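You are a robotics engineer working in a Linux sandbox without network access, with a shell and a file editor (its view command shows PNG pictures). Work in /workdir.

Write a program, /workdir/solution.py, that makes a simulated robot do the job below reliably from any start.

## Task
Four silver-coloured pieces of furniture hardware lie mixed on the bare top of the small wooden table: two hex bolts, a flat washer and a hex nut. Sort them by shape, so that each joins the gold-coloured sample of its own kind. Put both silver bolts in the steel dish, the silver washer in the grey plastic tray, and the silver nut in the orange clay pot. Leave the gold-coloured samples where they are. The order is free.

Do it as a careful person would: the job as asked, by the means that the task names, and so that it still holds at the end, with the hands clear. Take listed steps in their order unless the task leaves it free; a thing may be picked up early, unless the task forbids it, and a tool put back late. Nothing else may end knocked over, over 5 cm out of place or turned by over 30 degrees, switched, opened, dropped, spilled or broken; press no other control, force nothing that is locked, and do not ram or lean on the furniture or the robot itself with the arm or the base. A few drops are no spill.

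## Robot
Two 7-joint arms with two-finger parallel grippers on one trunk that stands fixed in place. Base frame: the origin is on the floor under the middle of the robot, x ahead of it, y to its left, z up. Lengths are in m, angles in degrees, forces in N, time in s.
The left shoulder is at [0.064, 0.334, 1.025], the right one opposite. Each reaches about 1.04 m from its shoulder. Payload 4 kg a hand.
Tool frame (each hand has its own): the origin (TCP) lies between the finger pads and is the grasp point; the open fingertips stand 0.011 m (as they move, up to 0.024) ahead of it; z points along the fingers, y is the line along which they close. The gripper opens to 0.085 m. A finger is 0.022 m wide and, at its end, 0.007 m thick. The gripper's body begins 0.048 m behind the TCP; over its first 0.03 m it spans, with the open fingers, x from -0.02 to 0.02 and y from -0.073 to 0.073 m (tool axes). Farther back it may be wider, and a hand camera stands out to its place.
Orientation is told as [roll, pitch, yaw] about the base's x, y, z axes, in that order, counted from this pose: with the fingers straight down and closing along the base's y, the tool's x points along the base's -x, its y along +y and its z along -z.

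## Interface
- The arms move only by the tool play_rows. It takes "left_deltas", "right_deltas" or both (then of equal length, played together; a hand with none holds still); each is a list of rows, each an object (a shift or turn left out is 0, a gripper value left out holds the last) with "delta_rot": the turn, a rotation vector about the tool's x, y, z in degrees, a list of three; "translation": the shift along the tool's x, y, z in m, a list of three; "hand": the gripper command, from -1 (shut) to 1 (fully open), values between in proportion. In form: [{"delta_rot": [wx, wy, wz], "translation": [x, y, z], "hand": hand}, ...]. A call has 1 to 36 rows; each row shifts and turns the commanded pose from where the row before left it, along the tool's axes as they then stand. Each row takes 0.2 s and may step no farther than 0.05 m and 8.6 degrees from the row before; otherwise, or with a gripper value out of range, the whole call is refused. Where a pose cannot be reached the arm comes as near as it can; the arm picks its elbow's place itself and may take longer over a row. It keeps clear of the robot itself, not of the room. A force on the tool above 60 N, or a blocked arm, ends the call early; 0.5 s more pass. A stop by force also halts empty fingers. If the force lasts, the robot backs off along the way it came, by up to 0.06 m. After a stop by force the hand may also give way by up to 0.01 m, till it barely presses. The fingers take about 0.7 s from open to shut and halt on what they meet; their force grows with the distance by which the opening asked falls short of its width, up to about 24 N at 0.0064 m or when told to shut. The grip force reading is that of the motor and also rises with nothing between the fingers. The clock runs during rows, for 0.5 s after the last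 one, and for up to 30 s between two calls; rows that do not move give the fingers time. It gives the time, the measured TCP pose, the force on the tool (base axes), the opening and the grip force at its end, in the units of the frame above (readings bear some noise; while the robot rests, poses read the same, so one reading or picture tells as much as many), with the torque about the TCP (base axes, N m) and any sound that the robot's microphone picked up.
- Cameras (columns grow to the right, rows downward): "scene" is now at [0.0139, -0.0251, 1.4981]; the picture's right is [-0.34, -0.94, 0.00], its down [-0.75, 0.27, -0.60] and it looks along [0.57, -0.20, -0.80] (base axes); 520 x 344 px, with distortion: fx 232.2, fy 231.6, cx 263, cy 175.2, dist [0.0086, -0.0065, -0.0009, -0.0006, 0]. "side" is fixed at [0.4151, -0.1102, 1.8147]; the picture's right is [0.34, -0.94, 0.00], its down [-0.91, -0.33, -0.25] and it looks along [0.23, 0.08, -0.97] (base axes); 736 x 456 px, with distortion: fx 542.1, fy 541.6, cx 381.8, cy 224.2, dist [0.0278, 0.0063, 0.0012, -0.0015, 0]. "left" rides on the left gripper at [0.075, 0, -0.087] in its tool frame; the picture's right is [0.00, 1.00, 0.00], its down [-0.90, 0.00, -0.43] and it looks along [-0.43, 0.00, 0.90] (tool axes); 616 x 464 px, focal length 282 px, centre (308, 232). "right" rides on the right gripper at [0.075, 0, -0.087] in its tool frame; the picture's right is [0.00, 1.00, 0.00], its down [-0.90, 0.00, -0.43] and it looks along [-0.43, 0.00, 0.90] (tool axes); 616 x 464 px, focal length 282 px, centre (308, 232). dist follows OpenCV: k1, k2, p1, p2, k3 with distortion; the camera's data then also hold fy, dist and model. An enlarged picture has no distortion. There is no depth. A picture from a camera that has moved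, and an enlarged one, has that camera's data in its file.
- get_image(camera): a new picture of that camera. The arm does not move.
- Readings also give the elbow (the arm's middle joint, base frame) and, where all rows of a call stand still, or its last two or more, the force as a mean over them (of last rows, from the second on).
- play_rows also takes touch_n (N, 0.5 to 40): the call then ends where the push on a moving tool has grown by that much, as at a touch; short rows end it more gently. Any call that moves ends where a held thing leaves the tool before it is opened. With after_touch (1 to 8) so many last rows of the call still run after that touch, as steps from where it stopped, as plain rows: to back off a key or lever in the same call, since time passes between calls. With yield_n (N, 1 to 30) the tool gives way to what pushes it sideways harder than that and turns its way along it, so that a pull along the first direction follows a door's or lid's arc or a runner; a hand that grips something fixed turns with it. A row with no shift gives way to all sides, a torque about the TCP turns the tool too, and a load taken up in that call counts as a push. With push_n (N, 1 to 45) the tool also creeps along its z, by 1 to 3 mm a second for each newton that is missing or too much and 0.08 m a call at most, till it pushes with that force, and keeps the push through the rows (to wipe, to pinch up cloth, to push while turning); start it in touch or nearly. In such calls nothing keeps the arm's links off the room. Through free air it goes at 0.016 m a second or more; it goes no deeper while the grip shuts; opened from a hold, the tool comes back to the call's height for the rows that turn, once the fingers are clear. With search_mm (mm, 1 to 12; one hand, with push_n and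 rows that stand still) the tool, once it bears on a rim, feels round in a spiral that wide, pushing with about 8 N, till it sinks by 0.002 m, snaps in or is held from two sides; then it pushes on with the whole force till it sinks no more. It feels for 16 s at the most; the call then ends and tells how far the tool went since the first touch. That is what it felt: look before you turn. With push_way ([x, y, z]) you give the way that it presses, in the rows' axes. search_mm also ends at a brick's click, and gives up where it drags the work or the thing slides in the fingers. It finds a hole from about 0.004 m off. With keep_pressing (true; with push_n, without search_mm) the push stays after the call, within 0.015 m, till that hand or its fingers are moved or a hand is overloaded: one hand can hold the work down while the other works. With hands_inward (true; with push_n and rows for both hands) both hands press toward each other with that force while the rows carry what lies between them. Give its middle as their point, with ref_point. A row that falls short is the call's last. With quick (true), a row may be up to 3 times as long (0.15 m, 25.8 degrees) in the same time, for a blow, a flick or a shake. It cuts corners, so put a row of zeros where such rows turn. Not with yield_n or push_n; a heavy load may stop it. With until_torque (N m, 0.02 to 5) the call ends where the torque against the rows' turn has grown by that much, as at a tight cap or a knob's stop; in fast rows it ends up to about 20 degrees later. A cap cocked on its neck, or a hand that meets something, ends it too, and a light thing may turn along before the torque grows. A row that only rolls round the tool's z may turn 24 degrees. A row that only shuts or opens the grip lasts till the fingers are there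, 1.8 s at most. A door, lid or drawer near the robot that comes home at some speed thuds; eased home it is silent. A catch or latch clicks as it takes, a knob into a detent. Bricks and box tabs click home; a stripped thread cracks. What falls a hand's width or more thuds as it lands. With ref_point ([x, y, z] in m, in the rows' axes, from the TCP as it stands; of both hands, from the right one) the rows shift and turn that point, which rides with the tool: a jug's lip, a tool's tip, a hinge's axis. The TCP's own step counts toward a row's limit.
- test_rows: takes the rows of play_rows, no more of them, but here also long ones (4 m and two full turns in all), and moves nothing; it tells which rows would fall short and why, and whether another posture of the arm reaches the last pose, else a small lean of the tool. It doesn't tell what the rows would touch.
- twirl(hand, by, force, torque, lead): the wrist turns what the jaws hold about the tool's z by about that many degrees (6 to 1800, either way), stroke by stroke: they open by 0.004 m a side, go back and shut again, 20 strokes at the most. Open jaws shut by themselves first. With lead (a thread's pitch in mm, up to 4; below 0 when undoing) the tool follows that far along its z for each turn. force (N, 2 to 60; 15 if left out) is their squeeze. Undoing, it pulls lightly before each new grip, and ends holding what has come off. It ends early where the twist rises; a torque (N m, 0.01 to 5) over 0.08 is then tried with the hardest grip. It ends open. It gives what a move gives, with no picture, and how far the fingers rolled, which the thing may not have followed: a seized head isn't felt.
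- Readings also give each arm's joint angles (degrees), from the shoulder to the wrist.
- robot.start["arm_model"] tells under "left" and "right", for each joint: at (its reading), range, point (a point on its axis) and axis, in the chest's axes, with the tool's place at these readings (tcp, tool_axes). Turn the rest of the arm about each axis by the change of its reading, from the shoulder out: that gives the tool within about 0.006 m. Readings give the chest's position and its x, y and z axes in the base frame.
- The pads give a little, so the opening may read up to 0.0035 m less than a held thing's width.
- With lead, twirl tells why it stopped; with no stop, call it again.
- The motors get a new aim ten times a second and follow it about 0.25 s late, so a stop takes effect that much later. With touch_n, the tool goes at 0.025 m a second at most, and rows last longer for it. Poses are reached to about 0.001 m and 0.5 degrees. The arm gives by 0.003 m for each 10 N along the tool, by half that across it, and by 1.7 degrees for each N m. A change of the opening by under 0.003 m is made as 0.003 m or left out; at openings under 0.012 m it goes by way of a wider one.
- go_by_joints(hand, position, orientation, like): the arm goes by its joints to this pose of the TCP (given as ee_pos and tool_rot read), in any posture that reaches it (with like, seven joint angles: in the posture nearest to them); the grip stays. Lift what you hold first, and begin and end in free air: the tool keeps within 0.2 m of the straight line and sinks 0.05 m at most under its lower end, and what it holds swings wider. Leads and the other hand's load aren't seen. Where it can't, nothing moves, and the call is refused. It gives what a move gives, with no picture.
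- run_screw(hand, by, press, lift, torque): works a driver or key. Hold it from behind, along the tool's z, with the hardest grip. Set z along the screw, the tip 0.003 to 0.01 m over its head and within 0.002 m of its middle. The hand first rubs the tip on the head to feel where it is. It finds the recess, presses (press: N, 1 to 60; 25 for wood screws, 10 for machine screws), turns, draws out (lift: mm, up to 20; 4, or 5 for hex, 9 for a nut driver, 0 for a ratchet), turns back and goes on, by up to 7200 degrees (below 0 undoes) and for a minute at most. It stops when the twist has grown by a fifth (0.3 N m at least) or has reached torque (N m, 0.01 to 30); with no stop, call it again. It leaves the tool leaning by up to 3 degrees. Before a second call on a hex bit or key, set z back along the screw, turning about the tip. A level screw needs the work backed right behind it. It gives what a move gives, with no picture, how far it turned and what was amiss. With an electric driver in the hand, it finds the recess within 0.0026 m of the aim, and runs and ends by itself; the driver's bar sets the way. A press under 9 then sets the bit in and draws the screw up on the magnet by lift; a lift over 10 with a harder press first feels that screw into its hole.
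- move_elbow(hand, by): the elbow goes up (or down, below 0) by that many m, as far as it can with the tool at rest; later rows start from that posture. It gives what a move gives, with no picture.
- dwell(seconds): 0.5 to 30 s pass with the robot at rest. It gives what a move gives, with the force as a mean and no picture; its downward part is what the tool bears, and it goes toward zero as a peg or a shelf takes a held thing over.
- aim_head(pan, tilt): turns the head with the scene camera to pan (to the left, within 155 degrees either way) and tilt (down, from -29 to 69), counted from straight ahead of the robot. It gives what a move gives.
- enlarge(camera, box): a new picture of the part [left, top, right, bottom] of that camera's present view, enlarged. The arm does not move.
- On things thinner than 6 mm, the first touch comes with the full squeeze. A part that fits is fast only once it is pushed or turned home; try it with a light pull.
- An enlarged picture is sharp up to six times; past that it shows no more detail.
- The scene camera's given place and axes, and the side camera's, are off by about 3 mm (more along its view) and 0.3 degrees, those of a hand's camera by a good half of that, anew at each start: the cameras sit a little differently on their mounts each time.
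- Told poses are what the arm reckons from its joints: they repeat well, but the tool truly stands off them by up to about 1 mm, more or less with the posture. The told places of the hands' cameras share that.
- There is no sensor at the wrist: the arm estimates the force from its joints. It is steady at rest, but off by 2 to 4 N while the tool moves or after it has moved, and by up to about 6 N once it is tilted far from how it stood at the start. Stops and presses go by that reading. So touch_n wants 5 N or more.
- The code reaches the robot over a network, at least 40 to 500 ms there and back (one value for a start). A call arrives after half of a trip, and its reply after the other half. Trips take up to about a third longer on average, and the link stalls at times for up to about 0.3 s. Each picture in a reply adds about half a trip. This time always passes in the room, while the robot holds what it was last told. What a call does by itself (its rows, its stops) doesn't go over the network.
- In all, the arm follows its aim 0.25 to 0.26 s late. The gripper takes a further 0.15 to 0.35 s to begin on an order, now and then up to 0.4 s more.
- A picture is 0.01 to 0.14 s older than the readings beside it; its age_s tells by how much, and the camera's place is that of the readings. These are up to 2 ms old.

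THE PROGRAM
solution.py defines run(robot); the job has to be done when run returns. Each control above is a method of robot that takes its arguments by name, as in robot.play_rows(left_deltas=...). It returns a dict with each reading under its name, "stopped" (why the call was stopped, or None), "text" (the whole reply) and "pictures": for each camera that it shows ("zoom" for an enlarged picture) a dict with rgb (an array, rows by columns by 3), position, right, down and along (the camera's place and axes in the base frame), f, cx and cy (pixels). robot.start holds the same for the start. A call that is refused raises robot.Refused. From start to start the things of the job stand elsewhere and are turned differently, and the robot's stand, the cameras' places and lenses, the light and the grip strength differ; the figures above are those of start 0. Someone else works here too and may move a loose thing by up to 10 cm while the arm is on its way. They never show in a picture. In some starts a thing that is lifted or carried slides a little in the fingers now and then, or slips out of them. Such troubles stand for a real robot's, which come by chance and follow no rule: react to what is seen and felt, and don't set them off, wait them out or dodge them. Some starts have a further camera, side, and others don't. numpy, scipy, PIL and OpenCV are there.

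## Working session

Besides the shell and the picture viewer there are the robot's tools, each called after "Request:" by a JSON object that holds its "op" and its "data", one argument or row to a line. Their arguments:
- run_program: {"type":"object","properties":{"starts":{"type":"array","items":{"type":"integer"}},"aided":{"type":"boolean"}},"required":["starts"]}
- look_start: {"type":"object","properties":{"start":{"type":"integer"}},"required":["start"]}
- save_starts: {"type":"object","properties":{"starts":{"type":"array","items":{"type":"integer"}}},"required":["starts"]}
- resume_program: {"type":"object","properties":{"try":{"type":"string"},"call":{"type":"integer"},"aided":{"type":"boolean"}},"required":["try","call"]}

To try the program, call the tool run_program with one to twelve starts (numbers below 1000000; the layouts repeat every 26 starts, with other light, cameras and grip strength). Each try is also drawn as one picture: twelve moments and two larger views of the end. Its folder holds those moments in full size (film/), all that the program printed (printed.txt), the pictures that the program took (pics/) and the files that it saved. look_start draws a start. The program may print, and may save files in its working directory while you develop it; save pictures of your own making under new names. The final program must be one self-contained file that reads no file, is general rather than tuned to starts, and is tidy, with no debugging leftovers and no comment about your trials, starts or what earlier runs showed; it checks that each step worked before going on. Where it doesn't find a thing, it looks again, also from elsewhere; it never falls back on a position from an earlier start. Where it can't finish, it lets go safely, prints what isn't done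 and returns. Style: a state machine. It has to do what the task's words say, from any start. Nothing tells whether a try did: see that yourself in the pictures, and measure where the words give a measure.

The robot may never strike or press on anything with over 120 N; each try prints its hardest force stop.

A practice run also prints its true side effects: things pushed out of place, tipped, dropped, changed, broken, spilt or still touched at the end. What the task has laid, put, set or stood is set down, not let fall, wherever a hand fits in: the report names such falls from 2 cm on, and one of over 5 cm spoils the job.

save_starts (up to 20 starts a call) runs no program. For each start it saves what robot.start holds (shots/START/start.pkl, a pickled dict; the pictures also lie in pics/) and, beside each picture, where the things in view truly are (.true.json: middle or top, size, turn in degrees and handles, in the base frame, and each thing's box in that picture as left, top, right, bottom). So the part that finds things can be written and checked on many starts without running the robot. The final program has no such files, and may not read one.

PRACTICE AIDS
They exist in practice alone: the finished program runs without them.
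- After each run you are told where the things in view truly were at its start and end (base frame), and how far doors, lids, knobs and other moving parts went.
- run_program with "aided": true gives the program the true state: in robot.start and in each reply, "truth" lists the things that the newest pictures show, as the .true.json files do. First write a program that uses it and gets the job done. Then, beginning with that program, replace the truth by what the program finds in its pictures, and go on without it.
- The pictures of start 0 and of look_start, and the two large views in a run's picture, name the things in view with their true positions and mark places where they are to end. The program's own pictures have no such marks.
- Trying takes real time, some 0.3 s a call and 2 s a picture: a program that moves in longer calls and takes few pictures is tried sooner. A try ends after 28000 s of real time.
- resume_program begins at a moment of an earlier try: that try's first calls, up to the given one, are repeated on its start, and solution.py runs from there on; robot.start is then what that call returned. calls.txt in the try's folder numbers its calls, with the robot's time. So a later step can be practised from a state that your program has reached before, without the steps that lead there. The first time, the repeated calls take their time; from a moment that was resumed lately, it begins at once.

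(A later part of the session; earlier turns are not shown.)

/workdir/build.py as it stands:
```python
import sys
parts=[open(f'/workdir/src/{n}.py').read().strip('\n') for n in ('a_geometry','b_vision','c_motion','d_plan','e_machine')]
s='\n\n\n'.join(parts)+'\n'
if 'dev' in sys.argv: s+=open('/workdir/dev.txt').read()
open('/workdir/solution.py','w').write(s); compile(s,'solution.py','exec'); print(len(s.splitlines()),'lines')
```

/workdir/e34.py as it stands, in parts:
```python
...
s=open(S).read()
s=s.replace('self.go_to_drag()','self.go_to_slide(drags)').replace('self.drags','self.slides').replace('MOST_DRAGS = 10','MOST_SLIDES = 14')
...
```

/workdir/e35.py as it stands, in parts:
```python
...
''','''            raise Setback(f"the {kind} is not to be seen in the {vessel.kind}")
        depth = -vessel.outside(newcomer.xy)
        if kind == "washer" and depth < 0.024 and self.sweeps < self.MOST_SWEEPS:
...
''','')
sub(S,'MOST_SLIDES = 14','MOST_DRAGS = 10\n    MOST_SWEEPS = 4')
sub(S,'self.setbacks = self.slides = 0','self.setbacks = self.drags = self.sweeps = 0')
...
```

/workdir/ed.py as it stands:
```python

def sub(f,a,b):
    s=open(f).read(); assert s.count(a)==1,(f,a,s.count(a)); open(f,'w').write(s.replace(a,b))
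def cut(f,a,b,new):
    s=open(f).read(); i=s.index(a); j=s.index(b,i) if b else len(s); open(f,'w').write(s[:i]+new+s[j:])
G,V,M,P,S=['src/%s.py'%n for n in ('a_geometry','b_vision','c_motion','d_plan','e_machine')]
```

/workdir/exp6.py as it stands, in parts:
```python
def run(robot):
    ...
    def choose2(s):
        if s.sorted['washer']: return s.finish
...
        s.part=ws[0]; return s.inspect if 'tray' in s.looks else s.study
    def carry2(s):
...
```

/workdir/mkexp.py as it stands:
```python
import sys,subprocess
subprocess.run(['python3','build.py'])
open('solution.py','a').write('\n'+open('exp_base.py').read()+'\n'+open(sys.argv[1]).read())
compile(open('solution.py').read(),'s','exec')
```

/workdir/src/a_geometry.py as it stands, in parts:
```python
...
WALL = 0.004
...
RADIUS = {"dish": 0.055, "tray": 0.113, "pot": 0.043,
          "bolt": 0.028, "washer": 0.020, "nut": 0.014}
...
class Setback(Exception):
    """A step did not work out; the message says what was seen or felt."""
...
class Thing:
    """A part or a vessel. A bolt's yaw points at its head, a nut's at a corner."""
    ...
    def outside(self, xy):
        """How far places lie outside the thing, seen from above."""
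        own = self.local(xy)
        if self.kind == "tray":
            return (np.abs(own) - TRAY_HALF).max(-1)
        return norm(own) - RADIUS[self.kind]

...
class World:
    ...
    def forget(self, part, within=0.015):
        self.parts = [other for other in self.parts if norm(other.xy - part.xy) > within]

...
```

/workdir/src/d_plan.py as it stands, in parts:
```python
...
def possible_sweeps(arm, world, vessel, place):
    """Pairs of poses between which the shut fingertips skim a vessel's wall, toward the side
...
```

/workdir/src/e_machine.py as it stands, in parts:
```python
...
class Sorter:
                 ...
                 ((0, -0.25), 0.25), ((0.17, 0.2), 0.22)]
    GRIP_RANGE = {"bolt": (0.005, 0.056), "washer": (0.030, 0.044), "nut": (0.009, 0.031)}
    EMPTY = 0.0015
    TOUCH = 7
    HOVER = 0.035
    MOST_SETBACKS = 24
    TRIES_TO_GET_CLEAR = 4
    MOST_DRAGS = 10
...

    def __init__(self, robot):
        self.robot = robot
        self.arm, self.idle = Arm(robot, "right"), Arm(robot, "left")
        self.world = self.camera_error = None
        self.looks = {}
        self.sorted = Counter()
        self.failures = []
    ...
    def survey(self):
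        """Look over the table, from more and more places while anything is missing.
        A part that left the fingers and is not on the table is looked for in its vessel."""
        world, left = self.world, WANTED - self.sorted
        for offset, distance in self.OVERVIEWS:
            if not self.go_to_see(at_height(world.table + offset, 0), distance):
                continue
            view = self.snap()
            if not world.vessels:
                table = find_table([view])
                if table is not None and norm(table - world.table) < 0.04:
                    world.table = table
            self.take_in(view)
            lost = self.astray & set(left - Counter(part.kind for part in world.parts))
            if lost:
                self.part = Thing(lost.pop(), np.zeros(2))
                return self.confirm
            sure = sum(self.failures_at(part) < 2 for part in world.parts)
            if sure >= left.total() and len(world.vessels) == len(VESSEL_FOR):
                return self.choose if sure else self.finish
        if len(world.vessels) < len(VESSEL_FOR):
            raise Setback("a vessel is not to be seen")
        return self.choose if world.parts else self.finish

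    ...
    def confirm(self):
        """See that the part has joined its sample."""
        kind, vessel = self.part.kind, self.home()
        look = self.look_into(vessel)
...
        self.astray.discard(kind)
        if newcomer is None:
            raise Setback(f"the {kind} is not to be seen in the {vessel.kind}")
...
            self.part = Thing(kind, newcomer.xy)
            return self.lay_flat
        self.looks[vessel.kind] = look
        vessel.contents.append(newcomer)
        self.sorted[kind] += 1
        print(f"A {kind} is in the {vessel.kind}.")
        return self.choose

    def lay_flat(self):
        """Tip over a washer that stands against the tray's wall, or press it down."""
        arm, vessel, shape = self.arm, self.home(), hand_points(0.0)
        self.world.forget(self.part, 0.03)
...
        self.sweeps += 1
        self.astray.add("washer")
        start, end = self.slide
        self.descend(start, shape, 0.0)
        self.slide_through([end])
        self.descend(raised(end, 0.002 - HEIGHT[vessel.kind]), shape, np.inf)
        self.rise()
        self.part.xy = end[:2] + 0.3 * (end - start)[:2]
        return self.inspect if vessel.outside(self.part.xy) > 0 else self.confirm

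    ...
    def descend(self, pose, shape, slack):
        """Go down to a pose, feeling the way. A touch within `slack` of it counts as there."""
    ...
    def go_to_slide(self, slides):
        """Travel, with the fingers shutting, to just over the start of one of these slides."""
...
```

```bash
cd /workdir && cat > e37.py <<'E'
from ed import *
sub(S,'''        lost = self.astray & set(left - Counter(part.kind for part in world.parts))
        if lost:
            self.part = Thing(lost.pop(), np.zeros(2))
            return self.confirm
''','')
sub(S,'''            sure = sum(self.failures_at''','''            lost = self.astray & set(left - Counter(part.kind for part in world.parts))
            if lost:
                self.part = Thing(lost.pop(), np.zeros(2))
                return self.confirm
            sure = sum(self.failures_at''')
cut(S,'''        depth = -vessel.outside(newcomer.xy)''','''        self.looks[vessel.kind] = look
        vessel.contents.append''','''        if kind == "washer" and vessel.outside(newcomer.xy) > -WALL - RADIUS[kind]:
            self.part = Thing(kind, newcomer.xy)
            return self.lay_flat
''')
cut(S,'''        self.sweeps += 1
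''','''        start, end = self.slide
        self.descend(start''','''        self.world.forget(self.part, 0.03)
        sweeps = possible_sweeps(arm, self.world, vessel, self.part.xy)
        if self.sweeps >= self.MOST_SWEEPS or not self.go_to_slide(sweeps):
            raise Setback("the washer cannot be got away from the wall of the tray")
        self.sweeps += 1
        self.astray.add("washer")
''')
sub(S,'MOST_SWEEPS = 4','MOST_SWEEPS = 5')
f='exp6.py'
cut(f,"        ws=[p for","        s.part=ws[0]","        ws=[p for p in s.world.parts if p.kind=='washer']\n        if not ws: return s.finish\n")
E
python3 e37.py && python3 mkexp.py exp6.py && sed -n '/def confirm/,/def recover/p' src/e_machine.py
```

```text
1755 lines
    def confirm(self):
        """See that the part has joined its sample."""
        kind, vessel = self.part.kind, self.home()
        look = self.look_into(vessel)
        newcomer = find_newcomer(self.looks[vessel.kind], look, kind, self.world)
        self.astray.discard(kind)
        if newcomer is None:
            raise Setback(f"the {kind} is not to be seen in the {vessel.kind}")
        if kind == "washer" and vessel.outside(newcomer.xy) > -WALL - RADIUS[kind]:
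            self.part = Thing(kind, newcomer.xy)
            return self.lay_flat
        self.looks[vessel.kind] = look
        vessel.contents.append(newcomer)
        self.sorted[kind] += 1
        print(f"A {kind} is in the {vessel.kind}.")
        return self.choose

    def lay_flat(self):
        """Tip over a washer that stands against the tray's wall, or press it down."""
        arm, vessel, shape = self.arm, self.home(), hand_points(0.0)
        self.world.forget(self.part, 0.03)
        sweeps = possible_sweeps(arm, self.world, vessel, self.part.xy)
        if self.sweeps >= self.MOST_SWEEPS or not self.go_to_slide(sweeps):
            raise Setback("the washer cannot be got away from the wall of the tray")
        self.sweeps += 1
        self.astray.add("washer")
        start, end = self.slide
        self.descend(start, shape, 0.0)
        self.slide_through([end])
        self.descend(raised(end, 0.002 - HEIGHT[vessel.kind]), shape, np.inf)
        self.rise()
        self.part.xy = end[:2] + 0.3 * (end - start)[:2]
        return self.inspect if vessel.outside(self.part.xy) > 0 else self.confirm

    def recover(self):
```

Request:
{"op": "run_program", "data": {
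  "starts": [26,64,45],
  "aided": true
}}

```text
start 26: the program ran to its end; ended at 176 s after 89 calls; force stops 0; side effects: flat washer was let fall 2 cm into its place; picture: runs/024_start26/film.png
truly, at the start (base frame, m): hex bolt middle [0.61, -0.102, 0.81], turned -129.0 degrees; steel parts dish middle [0.747, -0.03, 0.816], turned -90.0 degrees; hex bolt middle [0.605, -0.347, 0.808], turned 51.0 degrees; flat washer middle [0.562, -0.003, 0.801], turned 48.0 degrees; mini paint tray middle [0.777, -0.24, 0.817], turned -90.0 degrees; hex nut middle [0.634, -0.235, 0.806], turned 110.0 degrees; clay pot middle [0.747, 0.11, 0.839], turned -90.0 degrees; furnace service switch middle [0.262, 0.315, 0.865], turned to 25.0 degrees (shut -25.0, open 25.0); hex nut middle [0.747, 0.11, 0.811], turned -90.0 degrees; hex bolt middle [0.747, -0.03, 0.814], turned -90.0 degrees
truly, at the end (base frame, m): hex bolt middle [0.61, -0.102, 0.81], turned -129.0 degrees; steel parts dish middle [0.747, -0.03, 0.816], turned -90.0 degrees; hex bolt middle [0.605, -0.347, 0.808], turned 51.0 degrees; flat washer middle [0.676, -0.255, 0.819], turned -71.0 degrees; mini paint tray middle [0.777, -0.241, 0.817], turned -90.0 degrees; hex nut middle [0.634, -0.235, 0.806], turned 110.0 degrees; clay pot middle [0.747, 0.11, 0.839], turned -90.0 degrees; gas alarm test key middle [0.962, -0.08, 1.23], slid to -0.0 (shut 0.0, open 0.004); hex bolt middle [0.747, -0.03, 0.814], turned -90.0 degrees
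truly, parts that move: furnace service switch turns from -25 (shut) to 25 (open) degrees: 25 at the start, 25 to 25 on the way, 25 at the end; gas alarm test key slides from 0 (shut) to 4 (open) mm: -0 at the start, -0 to -0 on the way, -0 at the end
carry2: drop [-9. 64.]
take: the washer is not properly between the fingers
carry2: drop [-73.  62.]
carry2: drop [-93. -14.]
confirm: the washer is not to be seen in the tray
Not done: 1 washer not seen in the tray.

start 64: the program ran to its end; ended at 133 s after 66 calls; force stops 0; side effects: none; picture: runs/024_start64/film.png
truly, at the start (base frame, m): hex bolt middle [0.401, 0.367, 0.81], turned 178.0 degrees; steel parts dish middle [0.611, 0.27, 0.816], turned -90.0 degrees; hex bolt middle [0.35, 0.147, 0.808], turned 118.0 degrees; flat washer middle [0.369, 0.229, 0.801], turned -24.0 degrees; mini paint tray middle [0.641, 0.06, 0.817], turned -90.0 degrees; hex nut middle [0.468, 0.293, 0.806], turned 2.0 degrees; clay pot middle [0.611, 0.41, 0.839], turned -90.0 degrees
truly, at the end (base frame, m): hex bolt middle [0.401, 0.367, 0.81], turned 178.0 degrees; steel parts dish middle [0.611, 0.27, 0.816], turned -90.0 degrees; hex bolt middle [0.35, 0.147, 0.808], turned 118.0 degrees; flat washer middle [0.582, 0.031, 0.804], turned 155.0 degrees; mini paint tray middle [0.641, 0.06, 0.817], turned -90.0 degrees; hex nut middle [0.468, 0.293, 0.806], turned 2.0 degrees; clay pot middle [0.611, 0.41, 0.839], turned -90.0 degrees; hex bolt middle [0.611, 0.27, 0.814], turned -90.0 degrees; flat washer middle [0.681, 0.06, 0.804], turned -90.0 degrees
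truly, parts that move: gas alarm test key slides from 0 (shut) to 4 (open) mm: -0 at the start, -0 to -0 on the way, -0 at the end
carry2: drop [-47.  64.]
lay_flat depth 3
carry2: drop [-94. -35.]
lay_flat depth -15
A washer is in the tray.
Done: all four parts were seen in their vessels.

start 45: the program ran to its end; ended at 180 s after 85 calls; force stops 0; side effects: none; picture: runs/024_start45/film.png
truly, at the start (base frame, m): hex bolt middle [0.543, 0.357, 0.81], turned 76.0 degrees; steel parts dish middle [0.469, 0.22, 0.816], turned -90.0 degrees; hex bolt middle [0.267, 0.131, 0.808], turned -51.0 degrees; flat washer middle [0.457, 0.127, 0.801], turned -92.0 degrees; mini paint tray middle [0.499, 0.01, 0.817], turned -90.0 degrees; hex nut middle [0.43, -0.082, 0.806], turned 108.0 degrees; clay pot middle [0.469, 0.36, 0.839], turned -90.0 degrees; flat washer middle [0.539, 0.01, 0.804], turned -90.0 degrees; hex bolt middle [0.469, 0.22, 0.814], turned -90.0 degrees; gas alarm test key middle [0.712, 0.17, 1.23], slid to -0.0 (shut 0.0, open 0.004); hex nut middle [0.469, 0.36, 0.811], turned -90.0 degrees
truly, at the end (base frame, m): hex bolt middle [0.543, 0.357, 0.81], turned 76.0 degrees; steel parts dish middle [0.469, 0.22, 0.816], turned -90.0 degrees; hex bolt middle [0.267, 0.131, 0.808], turned -51.0 degrees; flat washer middle [0.463, 0.042, 0.804], turned 72.0 degrees; mini paint tray middle [0.499, 0.01, 0.817], turned -90.0 degrees; hex nut middle [0.43, -0.082, 0.806], turned 108.0 degrees; clay pot middle [0.469, 0.36, 0.839], turned -90.0 degrees; gas alarm test key middle [0.712, 0.17, 1.23], slid to -0.0 (shut 0.0, open 0.004); hex bolt middle [0.469, 0.22, 0.814], turned -90.0 degrees; flat washer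 middle [0.539, 0.01, 0.804], turned -90.0 degrees
truly, parts that move: gas alarm test key slides from 0 (shut) to 4 (open) mm: -0 at the start, -0 to -0 on the way, -0 at the end
carry2: drop [-70.  64.]
carry2: drop [-42.  62.]
lay_flat depth 4
carry2: drop [-37.  61.]
lay_flat depth -2
A washer is in the tray.
Done: all four parts were seen in their vessels.
```

```bash
cd /workdir && python3 build.py && wc -l solution.py && cat src/e_machine.py
```

```text
1755 lines
1755 solution.py


# ----------------------------------------------------------------------------------------
# The state machine
# ----------------------------------------------------------------------------------------

class Sorter:
    """Each state is a method that returns the next state, or None at the end.

    orient -> make_room -> get_ready -> survey -> choose -> [study] -> inspect -> approach
    -> [drag -> inspect -> approach] -> take -> carry -> lower -> let_go -> confirm
    -> [lay_flat -> inspect or confirm] -> choose ... -> survey -> finish.
    A Setback in any state leads to recover.
    """
    # Where to look for things: offsets from the middle of the table, and distance.
    OVERVIEWS = [((0, 0), 0.55), ((-0.12, 0.12), 0.40), ((-0.12, -0.15), 0.40),
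                 ((0.10, -0.15), 0.35), ((0.10, 0.12), 0.35), ((0, 0.22), 0.25),
                 ((0, -0.25), 0.25), ((0.17, 0.2), 0.22)]
    GRIP_RANGE = {"bolt": (0.005, 0.056), "washer": (0.030, 0.044), "nut": (0.009, 0.031)}
    EMPTY = 0.0015
    TOUCH = 7
    HOVER = 0.035
    MOST_SETBACKS = 24
    TRIES_TO_GET_CLEAR = 4
    MOST_DRAGS = 10
    MOST_SWEEPS = 5

    def __init__(self, robot):
        self.robot = robot
        self.arm, self.idle = Arm(robot, "right"), Arm(robot, "left")
        self.world = self.camera_error = None
        self.looks = {}
        self.sorted = Counter()
        self.failures = []
        self.astray = set()
        self.setbacks = self.drags = self.sweeps = 0
        self.part = self.grip = self.slide = self.set_down = None
        self.ready = self.holding = False

    def run(self):
        state = self.orient
        while state and self.setbacks < self.MOST_SETBACKS + self.TRIES_TO_GET_CLEAR:
            try:
                state = state()
            except (Setback, self.robot.Refused) as trouble:
                print(f"{state.__name__}: {trouble}")
                self.setbacks += 1
                state = self.recover
        missing = WANTED - self.sorted
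        for kind, count in missing.items():
            print(f"Not done: {count} {kind} not seen in the {VESSEL_FOR[kind]}.")
        if not missing:
            print("Done: all four parts were seen in their vessels.")

    # States

    def orient(self):
        """Find the table, and with it the fixtures round it, before an arm moves."""
        hands = {arm.side: hand_clouds(arm.pose, arm.opening) for arm in (self.arm, self.idle)}
        views = [View(picture, hands.get(camera, ()))
                 for camera, picture in self.robot.start["pictures"].items()]
        table = find_table(views)
        for pan in (0, 35, -35):
            if table is None:
                self.robot.aim_head(pan=pan, tilt=45)
                views.append(View(self.robot.get_image(camera="scene")["pictures"]["scene"]))
                table = find_table(views)
        if table is None:
            print("The table is not to be seen.")
            return None
        self.world = World(table)
        self.camera_error = mounting_error(View(self.robot.start["pictures"]["right"]),
                                           self.arm.pose, self.arm.opening)
        return self.make_room

    def make_room(self):
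        """Fold the idle arm over its own shoulder, and turn it aside if there is room."""
        idle, world = self.idle, self.world
        roll = np.clip(np.degrees(idle.joints[6]), -160, 160)
        world.other_arm = self.arm.spheres()
        folds = [idle.facing(idle.heading(idle.pose) + by * DEG, [-30, swivel, 85, 0, 110, roll])
                 for by in (0, -15, 15, -30) for swivel in (0, -20, 20)]
        idle.swing(max(folds, key=lambda fold: min(idle.swing_gap([fold], world), 0.04)))
        aside = [idle.facing(heading * DEG, [-20, 0, 70, 0, 110, roll]) for heading in (70, 45)]
        aside = [posture for posture in aside if idle.swing_gap([posture], world) > 0.04]
        if aside:
            idle.swing(aside[0])
        return self.get_ready

    def get_ready(self):
        """Bring the working arm's joints to mid-range, by way of an upright upper arm if that
        keeps the elbow farther from the room."""
        arm, world = self.arm, self.world
        self.ready = True
        world.other_arm = self.idle.spheres()
        middle = arm.facing(np.clip(arm.heading(arm.pose), 10 * DEG, 40 * DEG),
                            [5, 0, 85, 0, 85, 0])
        upright = arm.joints * [1, 0, 1, 1, 0, 1, 1]
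        for posture in max([middle], [upright, middle],
                           key=lambda way: min(arm.swing_gap(way, world), 0.04)):
            arm.swing(posture)
        return self.survey

    def survey(self):
        """Look over the table, from more and more places while anything is missing.
        A part that left the fingers and is not on the table is looked for in its vessel."""
        world, left = self.world, WANTED - self.sorted
        for offset, distance in self.OVERVIEWS:
            if not self.go_to_see(at_height(world.table + offset, 0), distance):
                continue
            view = self.snap()
            if not world.vessels:
                table = find_table([view])
                if table is not None and norm(table - world.table) < 0.04:
                    world.table = table
            self.take_in(view)
            lost = self.astray & set(left - Counter(part.kind for part in world.parts))
            if lost:
                self.part = Thing(lost.pop(), np.zeros(2))
                return self.confirm
            sure = sum(self.failures_at(part) < 2 for part in world.parts)
            if sure >= left.total() and len(world.vessels) == len(VESSEL_FOR):
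                return self.choose if sure else self.finish
        if len(world.vessels) < len(VESSEL_FOR):
            raise Setback("a vessel is not to be seen")
        return self.choose if world.parts else self.finish

    def choose(self):
        """Pick the part that has given the least trouble, and of those the nearest."""
        if not self.world.parts:
            return self.survey
        self.part = min(self.world.parts, key=lambda part: (
            self.failures_at(part), norm(part.xy - self.arm.shoulder[:2])))
        return self.inspect if VESSEL_FOR[self.part.kind] in self.looks else self.study

    def study(self):
        """Look into the part's vessel before anything is put there."""
        vessel = self.home()
        look = self.looks[vessel.kind] = self.look_into(vessel)
        vessel.contents = find_sample(look.view, vessel)
        return self.choose

    def inspect(self):
        """Look closely at what the part is and how it lies."""
        world, part = self.world, self.part
        if not self.go_to_see(part.middle(), 0.21, part):
            raise Setback(f"there is no way to look at the {part.kind}")
        wide = self.snap()
        self.take_in(wide)
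        seen = nearest_to(part, find_parts(self.close_up(wide, part), world), 0.03)
        world.forget(part)
        if seen is None:
            raise Setback(f"no {part.kind} is where one was seen")
        world.forget(seen)
        world.parts.append(seen)
        self.part = seen
        return self.approach if VESSEL_FOR[seen.kind] in self.looks else self.study

    def approach(self):
        """Go to just over the best grip. A part that lies awkwardly is dragged out first;
        after trouble, the other of the two ways is tried."""
        grips = ranked_grips(self.arm, self.world, self.part)
        may_drag = self.drags < self.MOST_DRAGS
        drags = possible_drags(self.arm, self.world, self.part) if may_drag else ()
        awkward = not grips or grips[0].cost > AWKWARD_COST
        drag_first = awkward != bool(self.failures_at(self.part) % 2)
        if drag_first and self.go_to_slide(drags):
            return self.drag
        for grip in grips[:25]:
            rows = plan_visit(self.arm, self.world, grip.pose, hand_points(grip.opening),
                              self.HOVER)
            if rows is not None:
                self.move(rows, grip.opening)
                self.grip = grip
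                return self.take
        if not drag_first and self.go_to_slide(drags):
            return self.drag
        raise Setback(f"there is no way to grip the {self.part.kind}")

    def drag(self):
        """Press lightly on the part and slide it into the open."""
        arm, (start, end) = self.arm, self.slide
        self.drags += 1
        self.check_part()
        self.descend(raised(start, 0.004), hand_points(0.0), 0.008)
        self.feel_down(f"the {self.part.kind}")
        pressed = raised(arm.pose, -0.003)
        self.slide_through([pressed, pressed, pressed + end - start])
        self.part.xy = self.part.xy + (end - start)[:2]
        self.rise()
        return self.inspect

    def take(self):
        """See that the part is still there, go down, and shut the fingers on it."""
        arm, grip, part = self.arm, self.grip, self.part
        self.check_part()
        self.descend(grip.pose, hand_points(grip.opening), 0.002)
        if arm.settle(0.001) > 0.001:
            arm.play([grip.pose])
        if grip.sink > 0.0015:
            arm.set_opening(grip.width + Grip.SNUG)
            self.descend(raised(arm.pose, -grip.sink), hand_points(grip.width), grip.sink)
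        if part.kind == "washer":
            self.pinch_off_table()
        arm.set_opening(0.0)
        self.holding = True
        self.check_hold()
        self.world.forget(part)
        self.astray.add(part.kind)
        grip.width = arm.opening
        return self.carry

    def carry(self):
        """Carry the part, low and round the other vessels, to just over its set-down."""
        arm, world, grip = self.arm, self.world, self.grip
        vessel = world.vessels[VESSEL_FOR[grip.part.kind]]
        others = [other for other in world.vessels.values() if other is not vessel]
        for _, pose in set_downs(arm, world, world.relief(), grip)[:20]:
            rows = plan_visit(arm, world, pose, grip.loaded_hand(), 0.01, others)
            if rows is not None:
                self.set_down = pose
                self.move(rows)
                self.check_hold()
                return self.lower
        raise Setback(f"there is no way to the {vessel.kind}")

    def lower(self):
        """See that the vessel is still there, and lower the part into it."""
        self.check_vessel()
        self.descend(self.set_down, self.grip.loaded_hand(), 0.012)
        self.check_hold()
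        self.check_vessel()
        return self.let_go

    def let_go(self):
        self.release()
        return self.confirm

    def confirm(self):
        """See that the part has joined its sample."""
        kind, vessel = self.part.kind, self.home()
        look = self.look_into(vessel)
        newcomer = find_newcomer(self.looks[vessel.kind], look, kind, self.world)
        self.astray.discard(kind)
        if newcomer is None:
            raise Setback(f"the {kind} is not to be seen in the {vessel.kind}")
        if kind == "washer" and vessel.outside(newcomer.xy) > -WALL - RADIUS[kind]:
            self.part = Thing(kind, newcomer.xy)
            return self.lay_flat
        self.looks[vessel.kind] = look
        vessel.contents.append(newcomer)
        self.sorted[kind] += 1
        print(f"A {kind} is in the {vessel.kind}.")
        return self.choose

    def lay_flat(self):
        """Tip over a washer that stands against the tray's wall, or press it down."""
        arm, vessel, shape = self.arm, self.home(), hand_points(0.0)
        self.world.forget(self.part, 0.03)
        sweeps = possible_sweeps(arm, self.world, vessel, self.part.xy)
        if self.sweeps >= self.MOST_SWEEPS or not self.go_to_slide(sweeps):
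            raise Setback("the washer cannot be got away from the wall of the tray")
        self.sweeps += 1
        self.astray.add("washer")
        start, end = self.slide
        self.descend(start, shape, 0.0)
        self.slide_through([end])
        self.descend(raised(end, 0.002 - HEIGHT[vessel.kind]), shape, np.inf)
        self.rise()
        self.part.xy = end[:2] + 0.3 * (end - start)[:2]
        return self.inspect if vessel.outside(self.part.xy) > 0 else self.confirm

    def recover(self):
        """Get clear and begin again from what is seen and felt now."""
        if not self.ready:
            return self.get_ready if self.world else self.orient
        if self.part:
            self.failures.append(self.part.xy)
        given_up = self.setbacks >= self.MOST_SETBACKS
        if self.holding:
            self.arm.play([self.arm.pose] * 2)
            self.holding = self.arm.opening > self.EMPTY
        if not self.holding:
            self.arm.set_opening(max(self.arm.opening, 0.013))
            self.rise()
            return self.finish if given_up else self.survey
        again = self.good_hold() and self.failures_at(self.part) % 3 and not given_up
        return self.carry if again else self.put_back

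    def put_back(self):
        """Lay the part down again where it was taken or, failing that, on what is below."""
        arm, place, shape = self.arm, self.grip.pose, self.grip.loaded_hand()
        rows = plan_visit(arm, self.world, place, shape, 0.02)
        if rows is not None and self.setbacks <= self.MOST_SETBACKS:
            self.move(rows)
            self.descend(place, shape, 0.015)
        else:
            self.descend(raised(arm.pose, place[2] - arm.pose[2]), shape, np.inf)
        self.release()
        return self.recover

    def finish(self):
        """Leave the hand high and clear."""
        if self.arm.pose[2] < TOP + 0.15:
            self.go_to_see(at_height(self.world.table, 0), 0.5)
        return None

    # Moves that the states share

    def hand_shape(self):
        return self.grip.loaded_hand() if self.holding else hand_points(self.arm.opening)

    def move(self, rows, opening=None):
        """Go through free air."""
        stopped = self.arm.play(rows, opening)
        lag = self.arm.settle()
        if stopped or lag > 0.012:
            raise Setback(stopped or "the hand ended off its aim")

    def descend(self, pose, shape, slack):
        """Go down to a pose, feeling the way. A touch within `slack` of it counts as there."""
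        rows = self.arm.leaned_clear(between([self.arm.pose, pose], 0.004), self.world, shape)
        stopped = self.arm.play(rows, touch_n=self.TOUCH)
        short = self.arm.pose[2] - pose[2]
        if stopped and short > slack:
            raise Setback(f"the hand met something {short * 1000:.0f} mm early")
        if stopped:
            self.arm.play([raised(self.arm.pose, 0.0005)])

    def feel_down(self, what):
        """Go a short way straight down, until the fingers touch."""
        pose = self.arm.pose
        if not self.arm.play(between([pose, raised(pose, -0.02)], 0.001), touch_n=6):
            raise Setback(f"the fingers did not feel {what}")

    def slide_through(self, poses):
        """Go slowly, in touch with something."""
        stopped = self.arm.play(between([self.arm.pose, *poses], 0.005))
        if stopped:
            raise Setback(stopped)

    def pinch_off_table(self):
        """Let the fingertips skim the top, and meet a flat part too gently to ride over it."""
        arm = self.arm
        self.feel_down("the table")
        growth = fingertip_reach(self.grip.width) - fingertip_reach(arm.opening)
        arm.play([raised(arm.pose, growth - 0.0005)])
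        arm.set_opening(self.grip.width - 0.004)

    def release(self):
        """Open just enough to free the part, and go up."""
        arm, grip = self.arm, self.grip
        self.holding = False
        grip.width = max(grip.width, arm.opening)
        arm.play([arm.pose] * 3, grip.release())
        if arm.opening < grip.width + 0.002:
            arm.play([arm.pose] * 4, min(grip.release() + 0.003, FULL_OPENING))
        self.rise()

    def rise(self):
        """Go straight up until the hand is over all that stands near it."""
        arm, shape = self.arm, self.hand_shape()
        lift = self.world.relief().rise(carried(arm.pose, shape), 0.03) + 0.03
        if lift > 0.002:
            rows = between([arm.pose, raised(arm.pose, lift)], 0.01)
            self.move(arm.leaned_clear(rows, self.world, shape))

    def go_to(self, poses):
        """Travel, with the fingers opening wide, to the first of these poses that the arm
        can get to."""
        self.arm.lift_elbow()
        for pose in poses:
            rows = plan_travel(self.arm, self.world, pose, hand_points(FULL_OPENING), 0.04, tries=8)
            if rows is not None:
                self.move(rows, FULL_OPENING)
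                return True
        return False

    def go_to_see(self, point, distance, part=None):
        """Go where the camera shows a point; after trouble with a part, to another such place."""
        poses = viewpoints(self.arm, self.world, point, distance, part)
        poses = list(itertools.islice(poses, 24))
        skip = 5 * self.failures_at(part) if part else 0
        return self.go_to(poses[skip:] + poses[:skip])

    def go_to_slide(self, slides):
        """Travel, with the fingers shutting, to just over the start of one of these slides."""
        for start, end in slides:
            rows = plan_visit(self.arm, self.world, start, hand_points(0.0), 0.025, onward=[end])
            if rows is not None:
                self.slide = start, end
                self.move(rows, 0.0)
                return True
        return False

    # Checks that the states share

    def home(self):
        return self.world.vessels[VESSEL_FOR[self.part.kind]]

    def failures_at(self, part):
        return sum(norm(place - part.xy) < 0.03 for place in self.failures)

    def good_hold(self):
        least, most = self.GRIP_RANGE[self.part.kind]
        return least < self.arm.opening < most

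    def check_hold(self):
        if not self.good_hold():
            raise Setback(f"the {self.part.kind} is not properly between the fingers")

    def check_part(self):
        view = self.snap()
        if seen_gone(view, self.part):
            self.world.forget(self.part)
            self.take_in(view)
            raise Setback(f"the {self.part.kind} is not where it was")

    def check_vessel(self):
        view = self.snap()
        if seen_gone(view, self.home()):
            self.take_in(view)
            raise Setback(f"the {self.home().kind} is not where it was")

    def view_of(self, picture):
        hidden = hand_clouds(self.arm.measured, self.arm.opening)
        if self.holding:
            hidden.append(carried(self.arm.measured, self.grip.in_hand(self.grip.part.surface())))
        shift = attitude(self.arm.measured) @ self.camera_error
        return View(picture, hidden, shift).balanced(self.world)

    def snap(self):
        return self.view_of(self.robot.get_image(camera="right")["pictures"]["right"])

    def close_up(self, wide, thing):
        """An enlarged view of a thing and the wood round it."""
        pixels = wide.project(thing.place(ring(RADIUS[thing.kind] + 0.03, HEIGHT[thing.kind] / 2)))
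        size = wide.size * min((np.ptp(pixels, axis=0) / wide.size).max(), 1)
        corner = np.clip((pixels.min(0) + pixels.max(0) - size) / 2, 0, wide.size - size)
        box = [int(value) for value in (*corner, *(corner + size))]
        return self.view_of(self.robot.enlarge(camera="right", box=box)["pictures"]["zoom"])

    def take_in(self, view):
        """Bring the world up to date with a view: things that are new, moved or gone."""
        world = self.world
        for vessel in find_vessels(view, world):
            known = world.vessels.setdefault(vessel.kind, vessel)
            if norm(known.xy - vessel.xy) > 0.015 and fits_better(view, vessel, known):
                known.move_to(vessel)
        seen = find_parts(view, world)
        kept = [part for part in world.parts
                if nearest_to(part, seen, 0.015) or share_in_sight(view.eye, world, part) < 1
                or np.isnan(view.grey(surroundings(part), 0.01)).any()]
        kept = [part for part in kept if world.is_bare(part.xy)]
        world.parts = kept + [part for part in seen if not nearest_to(part, kept, 0.025)]

    def look_into(self, vessel):
        """A close look at a vessel, from the same pose as last time if it hasn't moved."""
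        last = self.looks.get(vessel.kind)
        unmoved = last and norm(last.vessel.xy - vessel.xy) < 0.015
        if not (unmoved and self.go_to([last.pose]) or self.go_to_see(vessel.middle(), 0.25)):
            raise Setback(f"there is no way to look into the {vessel.kind}")
        wide = self.snap()
        self.take_in(wide)
        view = self.close_up(wide, vessel)
        seen = fit(view, vessel, 0.012, 4 * DEG if vessel.kind == "tray" else 0.0)
        if seen is None:
            raise Setback(f"the {vessel.kind} is not where it was")
        vessel.move_to(seen)
        return Look(self.arm.pose, view, seen)


def nearest_to(thing, others, within):
    near = [other for other in others if norm(other.xy - thing.xy) < within]
    return min(near, key=lambda other: norm(other.xy - thing.xy), default=None)


def run(robot):
    Sorter(robot).run()
```

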